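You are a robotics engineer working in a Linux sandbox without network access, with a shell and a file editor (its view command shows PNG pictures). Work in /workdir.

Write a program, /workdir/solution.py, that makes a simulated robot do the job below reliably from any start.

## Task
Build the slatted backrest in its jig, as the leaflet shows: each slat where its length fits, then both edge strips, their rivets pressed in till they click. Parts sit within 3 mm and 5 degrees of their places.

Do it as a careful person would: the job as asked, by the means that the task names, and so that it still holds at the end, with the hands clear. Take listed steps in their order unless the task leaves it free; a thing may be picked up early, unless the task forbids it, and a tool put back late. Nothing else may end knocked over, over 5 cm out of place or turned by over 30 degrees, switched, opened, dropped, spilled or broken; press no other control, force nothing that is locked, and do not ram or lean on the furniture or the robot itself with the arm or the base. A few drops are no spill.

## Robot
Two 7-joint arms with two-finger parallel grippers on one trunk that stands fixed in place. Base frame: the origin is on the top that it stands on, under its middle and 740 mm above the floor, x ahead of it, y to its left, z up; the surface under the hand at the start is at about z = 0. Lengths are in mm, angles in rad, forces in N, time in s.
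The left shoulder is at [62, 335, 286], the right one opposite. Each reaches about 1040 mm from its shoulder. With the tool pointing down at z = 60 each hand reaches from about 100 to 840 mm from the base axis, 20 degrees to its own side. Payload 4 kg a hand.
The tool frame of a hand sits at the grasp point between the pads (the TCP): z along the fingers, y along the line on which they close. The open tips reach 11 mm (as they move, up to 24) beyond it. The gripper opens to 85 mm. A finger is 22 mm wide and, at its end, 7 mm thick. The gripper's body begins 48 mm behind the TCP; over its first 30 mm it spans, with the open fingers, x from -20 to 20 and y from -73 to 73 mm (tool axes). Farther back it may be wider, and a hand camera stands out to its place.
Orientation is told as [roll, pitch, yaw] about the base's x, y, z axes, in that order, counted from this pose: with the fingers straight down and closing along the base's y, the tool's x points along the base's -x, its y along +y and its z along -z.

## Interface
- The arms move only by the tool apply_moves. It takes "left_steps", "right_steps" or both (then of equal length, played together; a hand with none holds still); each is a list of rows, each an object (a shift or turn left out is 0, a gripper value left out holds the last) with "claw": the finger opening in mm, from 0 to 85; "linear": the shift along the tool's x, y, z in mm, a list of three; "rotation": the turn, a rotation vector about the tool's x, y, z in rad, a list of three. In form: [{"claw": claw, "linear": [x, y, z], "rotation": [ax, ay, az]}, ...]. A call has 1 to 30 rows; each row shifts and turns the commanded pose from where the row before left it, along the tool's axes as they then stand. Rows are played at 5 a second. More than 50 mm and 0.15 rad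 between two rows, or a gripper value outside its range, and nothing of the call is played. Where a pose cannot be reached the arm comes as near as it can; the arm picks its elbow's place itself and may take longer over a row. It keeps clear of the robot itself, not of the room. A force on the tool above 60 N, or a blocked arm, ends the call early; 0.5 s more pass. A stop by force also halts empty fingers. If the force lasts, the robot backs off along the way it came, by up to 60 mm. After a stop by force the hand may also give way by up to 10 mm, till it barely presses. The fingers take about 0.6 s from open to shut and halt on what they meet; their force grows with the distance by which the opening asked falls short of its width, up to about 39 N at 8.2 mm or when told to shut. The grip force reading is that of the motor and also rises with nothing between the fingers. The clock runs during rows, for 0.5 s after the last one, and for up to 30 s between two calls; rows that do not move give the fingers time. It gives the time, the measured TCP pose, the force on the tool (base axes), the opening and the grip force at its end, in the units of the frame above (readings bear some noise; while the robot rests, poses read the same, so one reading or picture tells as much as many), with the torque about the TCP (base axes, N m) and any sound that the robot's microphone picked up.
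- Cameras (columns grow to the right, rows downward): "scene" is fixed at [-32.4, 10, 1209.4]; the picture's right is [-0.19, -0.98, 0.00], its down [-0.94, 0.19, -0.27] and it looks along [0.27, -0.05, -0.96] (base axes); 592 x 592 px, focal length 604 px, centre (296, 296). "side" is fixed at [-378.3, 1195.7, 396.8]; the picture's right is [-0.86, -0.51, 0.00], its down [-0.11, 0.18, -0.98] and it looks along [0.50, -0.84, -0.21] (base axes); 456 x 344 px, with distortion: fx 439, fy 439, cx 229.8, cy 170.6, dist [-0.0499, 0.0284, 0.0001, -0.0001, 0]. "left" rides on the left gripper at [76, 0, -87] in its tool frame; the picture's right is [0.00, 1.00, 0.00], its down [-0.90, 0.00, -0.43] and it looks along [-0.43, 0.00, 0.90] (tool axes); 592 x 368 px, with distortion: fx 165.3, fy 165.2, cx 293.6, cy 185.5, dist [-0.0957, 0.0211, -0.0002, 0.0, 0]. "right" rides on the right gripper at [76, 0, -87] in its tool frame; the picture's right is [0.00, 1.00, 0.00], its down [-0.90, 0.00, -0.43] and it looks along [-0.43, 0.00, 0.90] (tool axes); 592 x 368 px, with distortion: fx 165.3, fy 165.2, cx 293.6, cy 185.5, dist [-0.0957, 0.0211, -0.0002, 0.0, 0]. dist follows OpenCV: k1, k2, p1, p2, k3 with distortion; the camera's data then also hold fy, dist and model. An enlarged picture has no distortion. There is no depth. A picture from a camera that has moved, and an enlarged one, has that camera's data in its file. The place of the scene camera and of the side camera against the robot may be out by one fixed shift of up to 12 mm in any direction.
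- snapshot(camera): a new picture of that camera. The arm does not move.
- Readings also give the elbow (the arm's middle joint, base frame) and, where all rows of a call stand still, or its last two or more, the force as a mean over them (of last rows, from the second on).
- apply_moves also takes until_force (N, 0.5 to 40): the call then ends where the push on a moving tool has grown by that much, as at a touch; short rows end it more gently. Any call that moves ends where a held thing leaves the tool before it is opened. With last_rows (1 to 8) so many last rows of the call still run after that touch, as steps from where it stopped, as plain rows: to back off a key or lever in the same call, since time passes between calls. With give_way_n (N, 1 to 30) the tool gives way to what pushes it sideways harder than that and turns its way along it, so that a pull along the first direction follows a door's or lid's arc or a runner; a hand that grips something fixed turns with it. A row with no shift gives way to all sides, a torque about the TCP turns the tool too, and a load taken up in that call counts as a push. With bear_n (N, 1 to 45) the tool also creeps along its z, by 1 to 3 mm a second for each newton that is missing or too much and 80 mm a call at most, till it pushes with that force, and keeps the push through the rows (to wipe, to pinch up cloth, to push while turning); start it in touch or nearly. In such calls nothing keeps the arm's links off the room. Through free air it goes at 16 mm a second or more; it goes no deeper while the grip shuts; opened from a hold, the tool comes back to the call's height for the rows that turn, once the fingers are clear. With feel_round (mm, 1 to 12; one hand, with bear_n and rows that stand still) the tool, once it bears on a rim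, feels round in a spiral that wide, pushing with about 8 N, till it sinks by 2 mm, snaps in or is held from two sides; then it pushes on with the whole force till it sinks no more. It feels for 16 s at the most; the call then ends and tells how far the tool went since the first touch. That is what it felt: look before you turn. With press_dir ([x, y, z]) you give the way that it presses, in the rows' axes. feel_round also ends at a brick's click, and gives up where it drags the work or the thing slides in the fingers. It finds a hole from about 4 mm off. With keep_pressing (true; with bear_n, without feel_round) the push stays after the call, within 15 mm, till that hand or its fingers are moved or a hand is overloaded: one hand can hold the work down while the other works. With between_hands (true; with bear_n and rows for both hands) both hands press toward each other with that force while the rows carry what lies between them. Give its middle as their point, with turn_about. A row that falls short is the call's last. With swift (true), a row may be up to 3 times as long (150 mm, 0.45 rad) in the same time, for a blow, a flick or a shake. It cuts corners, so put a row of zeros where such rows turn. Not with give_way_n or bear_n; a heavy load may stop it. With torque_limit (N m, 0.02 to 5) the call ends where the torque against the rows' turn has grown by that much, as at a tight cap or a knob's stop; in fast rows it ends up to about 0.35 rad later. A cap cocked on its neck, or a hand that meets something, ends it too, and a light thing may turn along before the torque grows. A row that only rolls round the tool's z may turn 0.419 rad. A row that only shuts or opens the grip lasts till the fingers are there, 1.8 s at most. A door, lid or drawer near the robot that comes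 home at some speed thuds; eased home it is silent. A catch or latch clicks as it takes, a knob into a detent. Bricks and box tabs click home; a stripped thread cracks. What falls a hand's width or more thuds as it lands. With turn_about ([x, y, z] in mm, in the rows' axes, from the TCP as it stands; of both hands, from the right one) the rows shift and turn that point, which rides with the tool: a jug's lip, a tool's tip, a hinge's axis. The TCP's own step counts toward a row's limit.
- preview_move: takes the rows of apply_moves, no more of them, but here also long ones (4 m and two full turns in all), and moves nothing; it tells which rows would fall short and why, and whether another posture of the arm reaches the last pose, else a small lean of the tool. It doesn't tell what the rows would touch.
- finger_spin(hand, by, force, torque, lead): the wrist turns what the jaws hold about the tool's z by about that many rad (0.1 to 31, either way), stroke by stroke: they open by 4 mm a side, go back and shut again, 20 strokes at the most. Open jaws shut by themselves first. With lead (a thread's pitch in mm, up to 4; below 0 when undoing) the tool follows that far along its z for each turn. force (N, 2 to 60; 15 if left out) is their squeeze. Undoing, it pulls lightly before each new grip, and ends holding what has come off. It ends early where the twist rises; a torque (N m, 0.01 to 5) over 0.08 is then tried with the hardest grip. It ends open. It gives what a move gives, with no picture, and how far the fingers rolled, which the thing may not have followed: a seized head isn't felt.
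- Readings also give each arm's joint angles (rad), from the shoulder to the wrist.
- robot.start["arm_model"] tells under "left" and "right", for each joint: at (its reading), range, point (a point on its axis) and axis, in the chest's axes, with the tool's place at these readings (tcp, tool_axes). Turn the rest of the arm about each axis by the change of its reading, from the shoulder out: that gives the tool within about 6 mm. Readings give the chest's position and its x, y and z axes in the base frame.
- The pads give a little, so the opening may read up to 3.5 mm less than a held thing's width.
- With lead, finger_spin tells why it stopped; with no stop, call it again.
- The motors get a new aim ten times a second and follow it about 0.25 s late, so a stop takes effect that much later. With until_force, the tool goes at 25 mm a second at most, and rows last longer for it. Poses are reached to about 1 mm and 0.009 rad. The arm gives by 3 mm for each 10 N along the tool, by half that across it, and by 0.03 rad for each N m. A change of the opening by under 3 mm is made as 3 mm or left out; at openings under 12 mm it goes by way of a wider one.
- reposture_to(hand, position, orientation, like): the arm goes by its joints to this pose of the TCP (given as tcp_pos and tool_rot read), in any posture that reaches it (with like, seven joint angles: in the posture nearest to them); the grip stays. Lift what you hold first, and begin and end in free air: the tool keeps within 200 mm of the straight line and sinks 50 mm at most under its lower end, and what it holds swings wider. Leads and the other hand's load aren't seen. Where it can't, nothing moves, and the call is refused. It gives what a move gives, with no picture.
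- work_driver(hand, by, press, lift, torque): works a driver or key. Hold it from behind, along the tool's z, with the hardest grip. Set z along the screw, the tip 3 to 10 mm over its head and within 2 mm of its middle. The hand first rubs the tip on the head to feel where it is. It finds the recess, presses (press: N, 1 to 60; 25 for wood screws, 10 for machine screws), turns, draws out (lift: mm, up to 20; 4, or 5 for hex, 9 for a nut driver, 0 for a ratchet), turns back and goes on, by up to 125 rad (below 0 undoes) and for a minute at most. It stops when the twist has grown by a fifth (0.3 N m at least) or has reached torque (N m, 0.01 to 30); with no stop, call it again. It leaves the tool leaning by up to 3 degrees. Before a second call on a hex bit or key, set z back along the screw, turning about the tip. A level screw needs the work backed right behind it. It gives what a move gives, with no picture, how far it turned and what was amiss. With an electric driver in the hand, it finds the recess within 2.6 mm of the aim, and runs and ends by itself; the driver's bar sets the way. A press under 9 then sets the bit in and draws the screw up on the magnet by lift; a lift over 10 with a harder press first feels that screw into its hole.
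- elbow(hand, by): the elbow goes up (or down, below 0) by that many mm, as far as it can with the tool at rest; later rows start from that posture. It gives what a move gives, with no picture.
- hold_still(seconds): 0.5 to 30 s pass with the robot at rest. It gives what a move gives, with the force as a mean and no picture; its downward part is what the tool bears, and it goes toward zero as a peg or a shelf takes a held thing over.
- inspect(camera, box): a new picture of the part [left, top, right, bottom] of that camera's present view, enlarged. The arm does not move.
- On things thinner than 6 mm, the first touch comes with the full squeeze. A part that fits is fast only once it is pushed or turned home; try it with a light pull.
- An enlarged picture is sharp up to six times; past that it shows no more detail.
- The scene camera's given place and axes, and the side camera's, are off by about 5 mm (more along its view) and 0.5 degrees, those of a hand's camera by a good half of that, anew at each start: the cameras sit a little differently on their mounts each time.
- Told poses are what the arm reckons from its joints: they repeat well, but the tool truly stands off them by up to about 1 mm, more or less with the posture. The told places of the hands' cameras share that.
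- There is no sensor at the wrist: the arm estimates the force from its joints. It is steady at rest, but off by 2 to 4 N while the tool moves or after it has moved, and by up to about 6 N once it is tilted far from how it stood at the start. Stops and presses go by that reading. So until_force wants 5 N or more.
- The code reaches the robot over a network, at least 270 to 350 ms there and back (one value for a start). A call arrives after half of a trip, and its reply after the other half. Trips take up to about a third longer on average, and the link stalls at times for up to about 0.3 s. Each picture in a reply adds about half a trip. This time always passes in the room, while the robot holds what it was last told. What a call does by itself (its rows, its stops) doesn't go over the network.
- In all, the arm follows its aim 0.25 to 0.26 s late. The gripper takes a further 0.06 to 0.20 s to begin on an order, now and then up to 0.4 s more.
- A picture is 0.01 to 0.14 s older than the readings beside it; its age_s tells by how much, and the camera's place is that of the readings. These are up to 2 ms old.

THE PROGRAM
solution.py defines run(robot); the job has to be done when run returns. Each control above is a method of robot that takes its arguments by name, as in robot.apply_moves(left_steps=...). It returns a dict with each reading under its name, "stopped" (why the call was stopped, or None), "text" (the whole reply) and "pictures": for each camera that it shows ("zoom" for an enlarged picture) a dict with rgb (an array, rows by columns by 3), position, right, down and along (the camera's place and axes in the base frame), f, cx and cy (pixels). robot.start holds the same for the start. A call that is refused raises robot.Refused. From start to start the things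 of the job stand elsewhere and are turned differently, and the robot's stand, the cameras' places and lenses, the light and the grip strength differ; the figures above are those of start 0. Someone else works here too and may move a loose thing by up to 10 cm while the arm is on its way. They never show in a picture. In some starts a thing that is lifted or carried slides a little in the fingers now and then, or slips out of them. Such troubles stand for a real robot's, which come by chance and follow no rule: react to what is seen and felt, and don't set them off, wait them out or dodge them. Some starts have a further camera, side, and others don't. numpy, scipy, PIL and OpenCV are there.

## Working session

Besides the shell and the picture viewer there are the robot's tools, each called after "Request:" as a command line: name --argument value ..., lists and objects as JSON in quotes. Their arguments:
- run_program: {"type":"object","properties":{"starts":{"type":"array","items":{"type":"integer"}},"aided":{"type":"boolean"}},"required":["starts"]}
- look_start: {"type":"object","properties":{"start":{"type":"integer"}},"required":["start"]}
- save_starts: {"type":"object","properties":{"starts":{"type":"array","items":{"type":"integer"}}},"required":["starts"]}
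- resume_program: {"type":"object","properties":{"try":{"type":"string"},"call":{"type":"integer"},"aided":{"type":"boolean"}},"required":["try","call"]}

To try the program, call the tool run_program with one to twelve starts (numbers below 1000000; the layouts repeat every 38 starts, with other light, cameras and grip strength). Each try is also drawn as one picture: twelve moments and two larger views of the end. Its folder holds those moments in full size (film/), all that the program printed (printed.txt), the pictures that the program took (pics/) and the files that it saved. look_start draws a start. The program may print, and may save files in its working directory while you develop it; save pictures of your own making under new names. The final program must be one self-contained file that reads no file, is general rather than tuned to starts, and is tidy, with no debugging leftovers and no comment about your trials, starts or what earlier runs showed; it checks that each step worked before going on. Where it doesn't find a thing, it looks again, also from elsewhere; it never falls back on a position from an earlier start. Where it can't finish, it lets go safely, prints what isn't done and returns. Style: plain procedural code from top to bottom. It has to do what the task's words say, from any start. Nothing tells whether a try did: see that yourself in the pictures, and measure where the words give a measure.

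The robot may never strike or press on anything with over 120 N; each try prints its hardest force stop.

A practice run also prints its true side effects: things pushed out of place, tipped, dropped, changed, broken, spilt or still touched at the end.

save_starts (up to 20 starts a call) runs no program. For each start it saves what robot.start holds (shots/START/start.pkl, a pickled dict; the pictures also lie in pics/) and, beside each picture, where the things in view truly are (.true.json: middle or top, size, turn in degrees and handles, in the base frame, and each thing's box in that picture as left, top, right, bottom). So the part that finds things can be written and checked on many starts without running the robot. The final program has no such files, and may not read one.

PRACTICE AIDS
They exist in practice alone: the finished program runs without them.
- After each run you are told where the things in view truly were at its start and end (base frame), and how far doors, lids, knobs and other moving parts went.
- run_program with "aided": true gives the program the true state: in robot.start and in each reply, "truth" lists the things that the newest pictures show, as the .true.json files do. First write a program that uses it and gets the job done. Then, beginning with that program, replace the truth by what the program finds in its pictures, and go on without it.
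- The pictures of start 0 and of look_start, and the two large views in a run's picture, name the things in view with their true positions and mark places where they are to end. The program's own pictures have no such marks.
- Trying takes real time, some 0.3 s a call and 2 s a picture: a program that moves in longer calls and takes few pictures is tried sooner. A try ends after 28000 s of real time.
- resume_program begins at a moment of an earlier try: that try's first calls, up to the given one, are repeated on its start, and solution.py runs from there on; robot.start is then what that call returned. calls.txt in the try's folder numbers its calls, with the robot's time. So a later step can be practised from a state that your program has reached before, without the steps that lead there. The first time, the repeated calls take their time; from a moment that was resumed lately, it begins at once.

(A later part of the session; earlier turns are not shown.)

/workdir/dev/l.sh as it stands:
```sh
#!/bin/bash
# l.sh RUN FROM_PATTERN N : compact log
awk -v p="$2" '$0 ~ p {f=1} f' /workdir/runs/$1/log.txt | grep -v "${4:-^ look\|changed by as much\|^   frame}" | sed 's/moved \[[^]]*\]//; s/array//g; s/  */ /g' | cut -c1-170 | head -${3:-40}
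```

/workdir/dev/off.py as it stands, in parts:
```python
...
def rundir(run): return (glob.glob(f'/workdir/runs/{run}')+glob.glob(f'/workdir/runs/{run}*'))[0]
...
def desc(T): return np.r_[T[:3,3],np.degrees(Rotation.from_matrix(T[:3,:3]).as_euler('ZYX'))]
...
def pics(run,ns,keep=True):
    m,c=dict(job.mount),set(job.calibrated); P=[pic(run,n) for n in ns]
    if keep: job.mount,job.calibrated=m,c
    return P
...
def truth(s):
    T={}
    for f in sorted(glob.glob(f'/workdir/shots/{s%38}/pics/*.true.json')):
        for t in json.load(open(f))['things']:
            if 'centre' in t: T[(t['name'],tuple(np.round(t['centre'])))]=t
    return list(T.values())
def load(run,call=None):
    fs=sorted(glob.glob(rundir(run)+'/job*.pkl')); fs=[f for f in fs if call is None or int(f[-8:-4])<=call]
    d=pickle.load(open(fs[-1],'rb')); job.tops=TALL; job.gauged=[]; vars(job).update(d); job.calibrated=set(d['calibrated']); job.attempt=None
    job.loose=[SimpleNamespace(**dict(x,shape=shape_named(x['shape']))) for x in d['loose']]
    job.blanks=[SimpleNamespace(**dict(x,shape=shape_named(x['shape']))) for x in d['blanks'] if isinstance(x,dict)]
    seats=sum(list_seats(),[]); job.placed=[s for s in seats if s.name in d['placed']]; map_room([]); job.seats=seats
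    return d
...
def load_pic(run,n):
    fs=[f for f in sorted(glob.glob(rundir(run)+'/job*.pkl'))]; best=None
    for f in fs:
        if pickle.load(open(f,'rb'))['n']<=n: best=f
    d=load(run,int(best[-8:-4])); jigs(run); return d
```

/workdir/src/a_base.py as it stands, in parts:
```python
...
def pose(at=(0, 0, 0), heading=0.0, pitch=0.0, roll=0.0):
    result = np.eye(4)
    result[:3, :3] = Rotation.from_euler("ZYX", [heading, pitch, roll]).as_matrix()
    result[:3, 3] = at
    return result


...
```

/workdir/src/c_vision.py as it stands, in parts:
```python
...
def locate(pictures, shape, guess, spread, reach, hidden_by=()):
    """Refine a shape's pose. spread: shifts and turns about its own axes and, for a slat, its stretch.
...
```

```bash
cd /workdir; dev/l.sh 047_start117 '== slat 6 pic 204' 400 'changed by as much\|^   frame\|^  part\|^  plan\|fit \|^ look\|refused' | awk '/== strip 1/{exit} 1' | cut -c1-140 | grep -v 'touch\|misfit' | head -40; grep '^  part slat' runs/047_start117/log.txt | sed 's/  */ /g' | head -34; python - <<'EOF'
exec(open('dev/off.py').read())
for t in truth(117):
    if 'slat' in t['name']: print(t['name'], np.round(t['centre']), t.get('size'))
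EOF
```

```text
== slat 6 pic 204 call 675 t 1275.5
!! travel Setback: no free route pic 205 t 1295.5
examined slat5 [165.94 -68.91 0.3 90.18 0. 0. ] 0.82/0.09 cpu 6.2
took slat5 left cost 2.3/2.3 [165.91 -58.95 35.58 -89.82 0. 180. ] open 44 width 20.0 35.3 t 1329.6
set down left cost 4.6/4.6 [ 165. -150. 34.88 -75. 0. -180. ] open 0 [ 167.36 -159.49 0.83 104.68 0.06 0.11] cpu 1.5 t 1339.4
== slat 6 pic 207 call 698 t 1339.4
examined slat5 [ 168.14 -163.04 0.3 104.88 0. 0. ] 0.79/0.62 cpu 1.2
took slat5 left cost 0.2/0.2 [ 171.22 -174.64 45.18 -75.12 0. 180. ] open 33 width 20.0 36.0 t 1366.0
== slat 7 pic 220 call 729 t 1385.1
took slat6 right cost 0.2/0.2 [333.55 246.44 45.17 0.37 0. 180. ] open 33 width 20.0 35.7 t 1406.0
reviewed []
 part slat0 [ 368.07 -284.72 0.3 2.76 0. 0. ] 0.94 0.94
 part slat1 [307.99 300.5 0.3 7. 0. 0. ] 0.81 0.94
 part slat2 [ 355.98 -399.5 0.3 1.71 0. 0. ] 0.82 1.0
 part slat4 [407.91 360.24 0.3 177.03 0. 0. ] 0.89 1.0
 part slat3 [354.71 210.59 0.3 179.84 0. 0. ] 0.78 0.97
 part slat5 [ 298.25 -337.44 0.3 5.12 0. 0. ] 0.82 0.93
 part slat6 [321.66 247.67 0.3 0.34 0. 0. ] 0.78 0.94
 part slat6 [322.8 247.15 0.3 0.5 0. 0. ] 0.78 0.97
 part slat5 [ 301.2 -339.8 0.3 5.31 0. 0. ] 0.82 0.93
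 part slat3 [355.95 210.17 0.3 180. 0. 0. ] 0.78 0.97
 part slat0 [ 371.38 -286.81 0.3 2.94 0. 0. ] 0.94 0.94
 part slat1 [309.33 300.07 0.3 7.15 0. 0. ] 0.81 0.94
 part slat2 [ 359.04 -402.09 0.3 1.91 0. 0. ] 0.8 0.84
 part slat4 [408.97 359.79 0.3 177.31 0. 0. ] 0.84 0.91
 part slat1 [309.16 301.56 0.3 8.09 0. 0. ] 0.99 0.97
 part slat6 [322.02 246.82 0.3 0.44 0. 0. ] 0.79 0.94
 part slat4 [408.36 359.54 0.3 177.29 0. 0. ] 1.0 1.0
 part slat3 [355.33 209.12 0.3 -0.04 0. 0. ] 0.79 0.93
 part slat5 [ 301.2 -339.8 0.3 5.31 0. 0. ] 0.82 0.93
 part slat2 [ 359.04 -402.09 0.3 1.91 0. 0. ] 0.8 0.84
 part slat1 [ 398.6 -28.81 37.8 107.8 0.29 -179.99] 0.86 0.84
 part slat6 [322.02 246.82 0.3 0.44 0. 0. ] 0.79 0.94
 part slat4 [408.36 359.54 0.3 177.29 0. 0. ] 1.0 1.0
 part slat3 [355.33 209.12 0.3 -0.04 0. 0. ] 0.79 0.93
 part slat5 [ 301.2 -339.8 0.3 5.31 0. 0. ] 0.82 0.93
 part slat2 [ 359.04 -402.09 0.3 1.91 0. 0. ] 0.8 0.84
 part slat1 [ 603.74 -320.35 10.3 161.96 0. 90. ] 0.85 0.75
 part slat2 [ 358.38 -403.99 0.3 1.92 0. 0. ] 1.0 1.0
 part slat5 [ 300.53 -342.48 0.3 5.27 0. 0. ] 0.87 1.0
 part slat6 [322.02 246.82 0.3 0.44 0. 0. ] 0.79 0.94
 part slat4 [408.36 359.54 0.3 177.29 0. 0. ] 1.0 1.0
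 part slat3 [355.33 209.12 0.3 -0.04 0. 0. ] 0.79 0.93
 part slat1 [ 602.49 -327.68 0.3 160.19 0. 0. ] 1.0 1.0
 part slat2 [ 358.2 -404.19 0.3 2.06 0. 0. ] 0.89 0.64
back slat [356. 210.  14.] [258.0, 20.0, 28.0]
back slat [323. 247.  14.] [287.0, 20.0, 28.0]
back slat [310. 299.  14.] [239.0, 20.0, 28.0]
back slat [409. 360.  14.] [268.0, 20.0, 28.0]
back slat [ 369. -288.   14.] [229.0, 20.0, 28.0]
back slat [ 300. -340.   14.] [277.0, 20.0, 28.0]
back slat [ 357. -402.   14.] [248.0, 20.0, 28.0]
```

```bash
cd /workdir; cat dev/g.py; python dev/g.py 047_start117:82,83,84,85,177,178,181,182,187
```

```text
exec(open('/workdir/dev/off.py').read())
job.placed=[]
# python dev/g.py RUN:pics ... : best logged fit of each shape on the pictures
L=[]
for arg in sys.argv[1:]:
    run,rest=arg.split(':'); F=pickle.load(open(rundir(run)+'/fits.pkl','rb'))
    for a in rest.split(','):
        for n in range(int(a.split('-')[0]),int(a.split('-')[-1])+1):
            best={}
            for ps,name,g,T,sh,e in F:
                k=name[:4]
                if n in ps and (k not in best or sh+0.3*e>=best[k][0]): best[k]=(sh+0.3*e,name,T,sh,e)
            print(run,n,[(b[1],desc(b[2]).round(1).tolist(),round(b[3],2),round(b[4],2)) for b in best.values() if b[1]!='frame'])
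            L.append(overlay(pic(run,n),[(FRAME if b[1]=='frame' else shape_named(b[1]),b[2]) for b in best.values()]))
show(L,2 if len(L)<=4 else 3,k=1 if len(L)<=6 else 0.85)
047_start117 82 [('slat4', [302.6, -340.5, 0.3, 5.3, 1.7, -0.4], np.float64(0.89), np.float64(0.0))]
047_start117 83 [('slat4', [302.6, -340.5, 0.3, 5.3, 1.7, -0.4], np.float64(0.89), np.float64(0.0))]
047_start117 84 [('slat4', [334.6, -11.2, 40.1, 89.8, -1.6, -0.1], np.float64(0.96), np.float64(0.0))]
047_start117 85 [('slat4', [334.6, -11.2, 40.1, 89.8, -1.6, -0.1], np.float64(0.96), np.float64(0.0))]
047_start117 177 [('slat5', [386.6, -329.4, -2.0, 179.3, -0.0, 0.5], np.float64(0.9), np.float64(0.62))]
047_start117 178 [('slat5', [386.6, -329.4, -2.0, 179.3, -0.0, 0.5], np.float64(0.9), np.float64(0.62))]
047_start117 181 [('slat5', [456.0, -359.9, -1.8, 179.9, 0.2, 0.3], np.float64(0.93), np.float64(0.91))]
047_start117 182 [('slat5', [456.0, -359.9, -1.8, 179.9, 0.2, 0.3], np.float64(0.93), np.float64(0.91))]
047_start117 187 [('slat5', [536.1, -360.1, -1.0, -179.9, 0.1, 0.3], np.float64(0.93), np.float64(0.91))]
```

View /workdir/view/a.png

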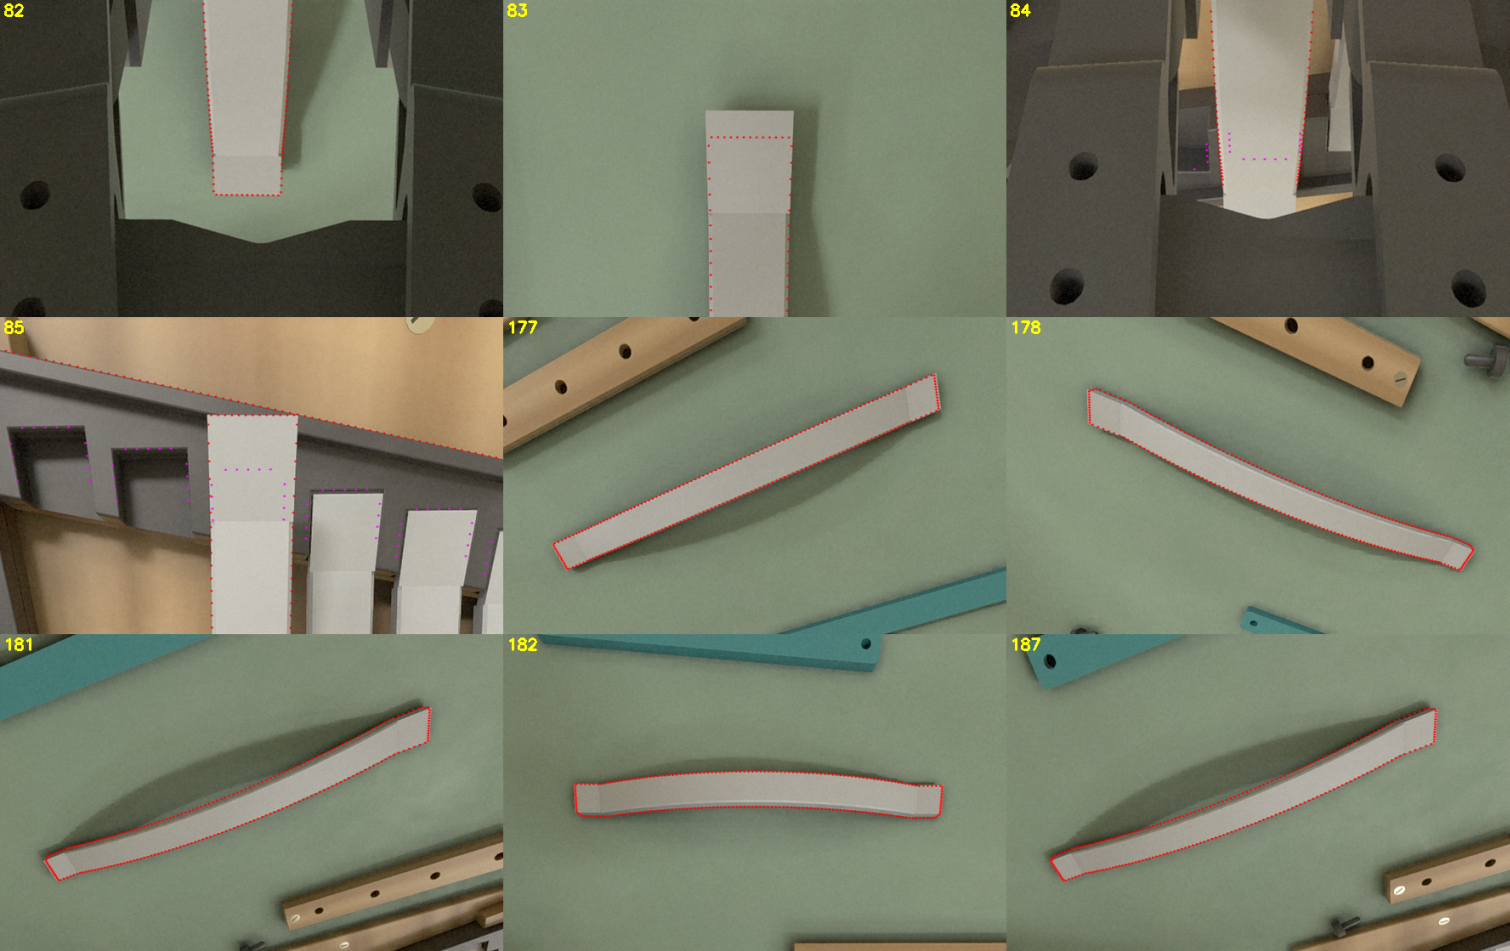

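```bash
cd /workdir; grep 'calibrated' runs/047_start117/log.txt runs/047_start119/log.txt runs/047_start149/log.txt| sed 's/  */ /g'; dev/l.sh 047_start117 '== slat 4' 60 'changed by as much\|^   frame\|^  plan\|fit \|misfit\|touch' | awk '/== slat 5/{exit} 1' | cut -c1-110; python - <<'EOF'
exec(open('dev/off.py').read())
run='047_start117'
load_pic(run,180)
P=pics(run,[180,181,182])
job.mount=pickle.load(open(rundir(run)+'/job0518.pkl','rb'))['mount']
g=pose([454.69,-359.81,0.3],np.radians(179.92))
r=locate(P,SLATS[5],g,(6,4,4,.05,.05,.05,.05),10); print(desc(r.pose),r.stretch,r.share,r.ends)
f=locate(P,SLATS[5],r.pose,(1,1,1,.02,.01,.01),1.5); print(desc(f.pose),f.share,f.ends,f.best_end)
f=locate(P,SLATS[5],r.pose,(2,2,4,.02,.01,.01),3); print(desc(f.pose),f.share,f.ends,f.best_end)
for p in P:
    f=locate([p],SLATS[5],r.pose,(2,2,4,.02,.01,.01),3); print(' single',desc(f.pose),f.share,f.ends,f.best_end)
EOF
```

```text
runs/047_start117/log.txt:calibrated left [ 0.63 0.76 -7.36 -0.25 -0.17 -0.26] frame [361.09 -16.07 23.58 -0.02 0. 0. ]
runs/047_start117/log.txt:calibrated right [-0.39 -0.41 -6.18 -0.32 -0.23 -0.1 ] frame [362.53 -14.12 23.95 0.34 0. 0. ]
runs/047_start119/log.txt:calibrated left [ 1.35 -1.71 0.05 0.06 0.04 -0.22] frame [361.64 -15.26 23.73 0.22 0. 0. ]
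runs/047_start119/log.txt:calibrated right [-1.79 0.03 1.11 -0.26 -0.05 -0.1 ] frame [361.79 -15.09 24.1 0.27 0. 0. ]
runs/047_start149/log.txt:calibrated left [-3.85 1.36 4.06 0.15 -0.06 -0.19] frame [362.33 -14.34 24.03 0.12 0. 0. ]
runs/047_start149/log.txt:calibrated right [-2.2 -0.72 -4.66 -0.07 -0.04 -0.2 ] frame [361.46 -14.43 23.93 0.09 0. 0. ]
== slat 4 pic 68 call 205 t 449.3
took slat3 left cost 0.2/0.2 [367.33 209.11 45.19 -0.04 0. 180. ] open 33 width 20.0 36.1 t 469.9
 reply 472.2 ['stopped (left hand): the held thing left the tool; the commanded pose is now the measured one']
!! travel Setback: the part slipped out of the fingers pic 70 t 472.2
!!!! slat 4 the part slipped out of the fingers pic 70 t 472.2
== slat 4 pic 70 call 216 t 472.2
 look left pic 70 [289.7 165.6 313.6 22.49 -0.11 179.89] [-0.62 -0.05 0.01 1.89 0. 1.3 -1.01] cpu 0.2 t 475.9
 look left pic 71 [ 283.9 14.4 312.7 -0.09 0. -179.89] [-0.95 0.2 0. 1.62 0. 1.33 -0.95] cpu 0.2 t 478.6
 part slat3 [361.06 195.1 0.3 2.67 0. 0. ] 0.78 0.93
 part slat6 [321.55 246.36 0.3 0.37 0. 0. ] 0.78 0.91
 part strip [397.16 436.14 0.3 172.9 0. 0. ] 0.92 0.88
 part slat4 [ 302.65 -341.66 1.09 5.34 1.96 -0.08] 1.0 1.0
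 part strip [ 491.85 -471.66 0.3 175.6 0. 0. ] 1.0 1.0
 part slat3 [402.4 363.89 0.3 177.88 0. 0. ] 0.65 0.12
 part rivet [ 457.53 -217.3 6.95 37.99 0. 0. ] 0.5 0.0
 part rivet [319.62 348.1 6.95 8.25 0. 0. ] 0.43 0.0
 part rivet [499.87 338.82 6.95 162.04 0. 0. ] 0.43 0.0
 part rivet [ 225.62 -549.75 6.95 74.15 0. 0. ] 0.5 0.0
 part rivet [785.33 476.48 6.95 92.2 0. 0. ] 0.29 0.0
took slat3 left cost 0.2/0.2 [373.05 195.66 45.19 2.67 0. 180. ] open 33 width 20.0 35.7 t 495.3
[ 455.97 -359.86   -1.79  179.92    0.18    0.3 ] 1.0081631747086564 0.9264264264264265 0.9111111111111111
[ 454.84 -359.82   -1.77  179.92    0.31    0.18] 0.8693693693693694 0.1111111111111111 0.9333333333333333
[ 454.82 -359.84   -1.69  179.93    0.26    0.24] 0.8693693693693694 0.08888888888888889 0.9555555555555556
 single [ 455.95 -359.86    0.54  179.9     0.2     0.22] 0.9908256880733946 1.0 1.0
 single [ 455.06 -359.99   -2.14 -179.95    0.12    0.32] 0.7633928571428571 0.125 0.8125
 single [ 454.03 -361.48   -4.89  179.73   -0.18    0.17] 0.9241071428571429 0.125 1.0
```

```bash
cd /workdir; dev/l.sh 047_start117 '== slat 6' 400 'changed by as much\|^  part\|^  plan\|^ look\|^   frame' | awk '/!!!! slat 6/{exit} 1' | cut -c1-110 | head -34; python dev/g.py 047_start117:134,135,139,140,172,173
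```

```text
== slat 6 pic 132 call 391 t 708.6
 misfit [387.03 -16.15] [-286.09 -241.88 -16.15 -74.26 0. 0. ]
 fit slat5 pics [132, 133] [ 546.08 -302.24 0.23 15.32 0.16 -0.18] 0.91/1.00
took slat5 right cost 1.0/1.6 [ 532.02 -307.81 45.56 -164.32 8.59 180. ] open 33 width 20.0 35.5 t 732.2
 fit slat5 pics [134, 135] [305.57 -16.31 39.11 90.06 0.05 0.02] 0.92/0.00
 misfit [ 1.64 22.57] [-1.22 0.84 22.39 -0.33 0.07 0.05]
 fit slat5 pics [136, 137] [306.76 -15.25 27.71 90.58 -0.07 0.1 ] 0.91/0.00
 misfit [ 0.88 11.63] [ 0.22 -0.33 11.44 0.23 -0.08 0.15]
 touch True [306.2 -31.9 65.4] [0. 1.5 1.5]
 fit slat5 pics [138, 139] [306.34 -16.01 20.09 90.47 2.02 -0.03] 0.87/0.00
 misfit [1.03 8.62] [-0.94 -0. 3.53 0.11 2.1 -0.01]
 fit slat5 pics [140, 141] [306.09 -15.58 26.69 90.59 1.76 -0.05] 0.88/0.00
 misfit [ 2.21 13.71] [-0.74 1.23 9.3 0.41 1.83 -0.12]
 fit slat5 pics [142, 143] [307.11 -15.01 26.95 90.09 0.12 0.31] 0.92/0.00
 misfit [ 1.55 10.96] [ 0.32 -0.88 10.72 -0.27 0.1 0.32]
 fit slat5 pics [144, 145] [306.2 -15.12 26.59 90.4 0.11 0.02] 0.88/0.00
 fit slat5 pics [146] [306.08 -14.74 26.45 90.44 0.3 0.01] 0.83/0.00
 fit slat5 pics [144, 145] [306.2 -14.68 26.58 90.4 0.19 0.01] 0.88/0.00
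 misfit [ 0.23 10.33] [-0.07 0.15 9.84 0.03 0.21 0.02]
 touch True [306.5 -33.9 65.2] [0.5 2.9 2.5]
 fit slat5 pics [147, 148] [306.97 -15.31 20.22 90.38 2.28 -0. ] 0.88/0.00
 misfit [0.63 9.24] [-0.51 -0.49 3.41 0.01 2.41 0. ]
 fit slat5 pics [149, 150] [306.3 -14.51 25.87 90.46 1.87 -0.01] 0.90/0.00
 misfit [ 1.02 13.91] [0.17 0.9 8.92 0.05 2.07 0.05]
 touch True [307.6 -35.6 64.6] [-0.4 1.4 0.6]
 fit slat5 pics [151, 152] [307.43 -15.14 20.5 90.6 2.01 0.15] 0.76/0.00
 fit slat5 pics [153] [307.29 -14.26 20.4 90.64 2.53 0.14] 0.85/0.00
 fit slat5 pics [151, 152] [307.44 -14.16 20.24 90.59 2.55 0.14] 0.86/0.00
 misfit [1.68 9.89] [-1.28 -1.1 3.57 0.24 2.61 0.14]
 fit slat5 pics [154, 155] [307.01 -14.3 24.81 90.58 2.39 0.23] 0.89/0.00
 misfit [ 1.11 14.12] [-0.39 -0.57 7.91 0.22 2.57 0.27]
 touch True [306.4 -37. 64. ] [-0.7 2.8 1.7]
 fit slat5 pics [156, 157] [306.57 -13.36 20.35 90.41 2.03 -0.14] 0.74/0.00
 fit slat5 pics [158] [306.48 -13.51 20.27 90.39 2.7 -0.13] 0.87/0.00
047_start117 134 [('slat5', [305.6, -16.3, 39.1, 90.1, 0.0, 0.0], np.float64(0.92), np.float64(0.0))]
047_start117 135 [('slat5', [305.6, -16.3, 39.1, 90.1, 0.0, 0.0], np.float64(0.92), np.float64(0.0))]
047_start117 139 [('slat5', [306.3, -16.0, 20.1, 90.5, 2.0, -0.0], np.float64(0.87), np.float64(0.0))]
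047_start117 140 [('slat5', [306.1, -15.6, 26.7, 90.6, 1.8, -0.1], np.float64(0.88), np.float64(0.0))]
047_start117 172 [('slat5', [304.8, -17.5, 21.5, 89.8, 2.6, -0.2], np.float64(0.83), np.float64(0.0))]
047_start117 173 [('slat5', [304.8, -17.5, 21.5, 89.8, 2.6, -0.2], np.float64(0.83), np.float64(0.0))]
```

View /workdir/view/a.png

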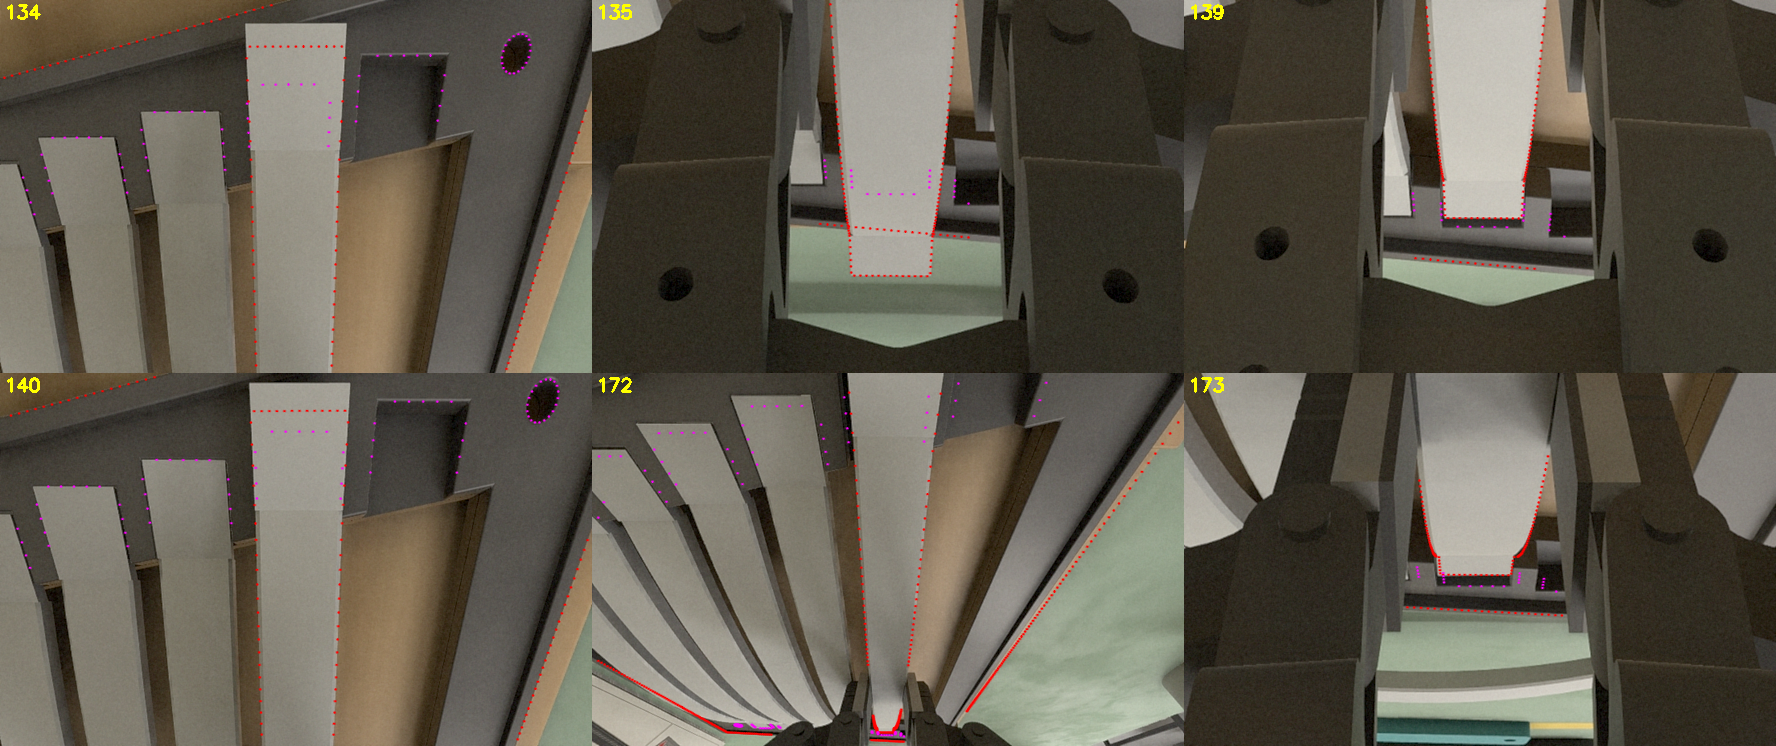

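```bash
cd /workdir; cat > /tmp/t1.py <<'EOF'
exec(open('dev/off.py').read())
run='047_start117'
F=pickle.load(open(rundir(run)+'/fits.pkl','rb'))
for first in (132,134,136,138,140,144):
    load_pic(run,first); P=pics(run,[first,first+1])
    g=[f for f in F if f[0]==[first,first+1] and f[1].startswith('slat')][0]
    sp=(2,1,1.5,0.002,0.02,0.01) if first>132 else (2, 2, 0.7, 0.02, 0.005, 0.01)
    print(first,'guess',desc(g[2]))
    for sh in (0,-8,-4,4,8):
        f=locate(P,SLATS[5],g[2]@pose((sh,0,0)),sp,3); print('   ',sh,desc(f.pose),round(f.share,2),round(f.ends,2),round(f.best_end,2))
EOF
python /tmp/t1.py
```

```text
132 guess [ 547.07 -303.58    0.3    15.68    0.      0.  ]
    0 [ 546.08 -302.24    0.23   15.32    0.16   -0.18] 0.91 0.0 1.0
    -8 [ 539.02 -304.16    0.88   15.33   -0.39   -0.14] 0.78 0.0 0.0
    -4 [ 543.93 -302.82    0.56   15.32   -0.21   -0.13] 1.0 1.0 1.0
    4 [ 550.   -301.16    0.03   15.32    0.33   -0.15] 0.8 0.0 0.0
    8 [ 554.18 -300.03   -0.26   15.32    0.33   -0.17] 0.78 0.0 0.0
134 guess [305.4  -16.63  38.99  90.01  -0.17  -0.  ]
    0 [305.57 -16.31  39.11  90.06   0.05   0.02] 0.92 0.0 1.0
    -8 [305.58 -22.51  39.37  90.06  -0.71   0.02] 0.9 0.0 0.0
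    -4 [305.58 -19.68  39.31  90.06  -0.53   0.02] 0.99 1.0 1.0
    4 [305.57 -12.67  39.02  90.05   0.72   0.02] 0.91 0.0 1.0
    8 [305.57  -8.4   38.86  90.05   0.77   0.01] 0.81 0.0 0.0
136 guess [306.47 -15.27  27.12  90.48  -0.01   0.13]
    0 [306.76 -15.25  27.71  90.58  -0.07   0.1 ] 0.91 0.0 1.0
    -8 [306.82 -21.69  27.91  90.57  -0.8    0.11] 0.88 0.0 0.0
    -4 [306.79 -18.23  27.91  90.58  -0.57   0.1 ] 0.98 1.0 1.0
    4 [306.72 -11.47  27.53  90.57   0.59   0.11] 0.9 0.0 1.0
    8 [306.67  -7.28  27.52  90.57   1.38   0.12] 0.9 0.0 1.0
138 guess [306.58 -16.01  20.82  90.44   0.27  -0.01]
    0 [306.34 -16.01  20.09  90.47   2.02  -0.03] 0.87 0.0 1.0
    -8 [306.37 -20.92  20.49  90.47   1.19  -0.03] 0.97 0.0 1.0
    -4 [306.37 -19.73  20.43  90.47   1.41  -0.03] 0.98 1.0 1.0
    4 [306.24 -11.9   20.78  90.5    1.72  -0.06] 0.7 0.0 0.0
    8 [306.15  -7.32  20.62  90.52   1.8   -0.05] 0.59 0.0 0.0
140 guess [305.7  -15.94  26.69  90.58   1.68  -0.03]
    0 [306.09 -15.58  26.69  90.59   1.76  -0.05] 0.88 0.0 1.0
    -8 [306.16 -21.82  27.13  90.58   1.01  -0.07] 0.88 0.0 0.08
    -4 [306.13 -19.56  27.06  90.59   1.11  -0.07] 0.98 1.0 1.0
    4 [306.05 -11.77  26.44  90.58   2.41  -0.05] 0.91 0.0 1.0
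    8 [305.99  -7.86  26.23  90.59   2.5   -0.03] 0.8 0.0 0.0
144 guess [306.26 -15.21  26.45  90.32   0.12   0.03]
    0 [306.2  -15.12  26.59  90.4    0.11   0.02] 0.88 0.0 0.62
    -8 [306.25 -21.65  26.84  90.4   -0.7    0.01] 0.89 0.0 0.0
    -4 [306.23 -19.4   26.83  90.4   -0.58   0.01] 0.96 0.77 1.0
    4 [306.17 -11.18  26.47  90.4    0.53   0.03] 0.87 0.0 0.77
    8 [306.13  -7.16  26.46  90.4    1.22   0.04] 0.89 0.0 0.85
```

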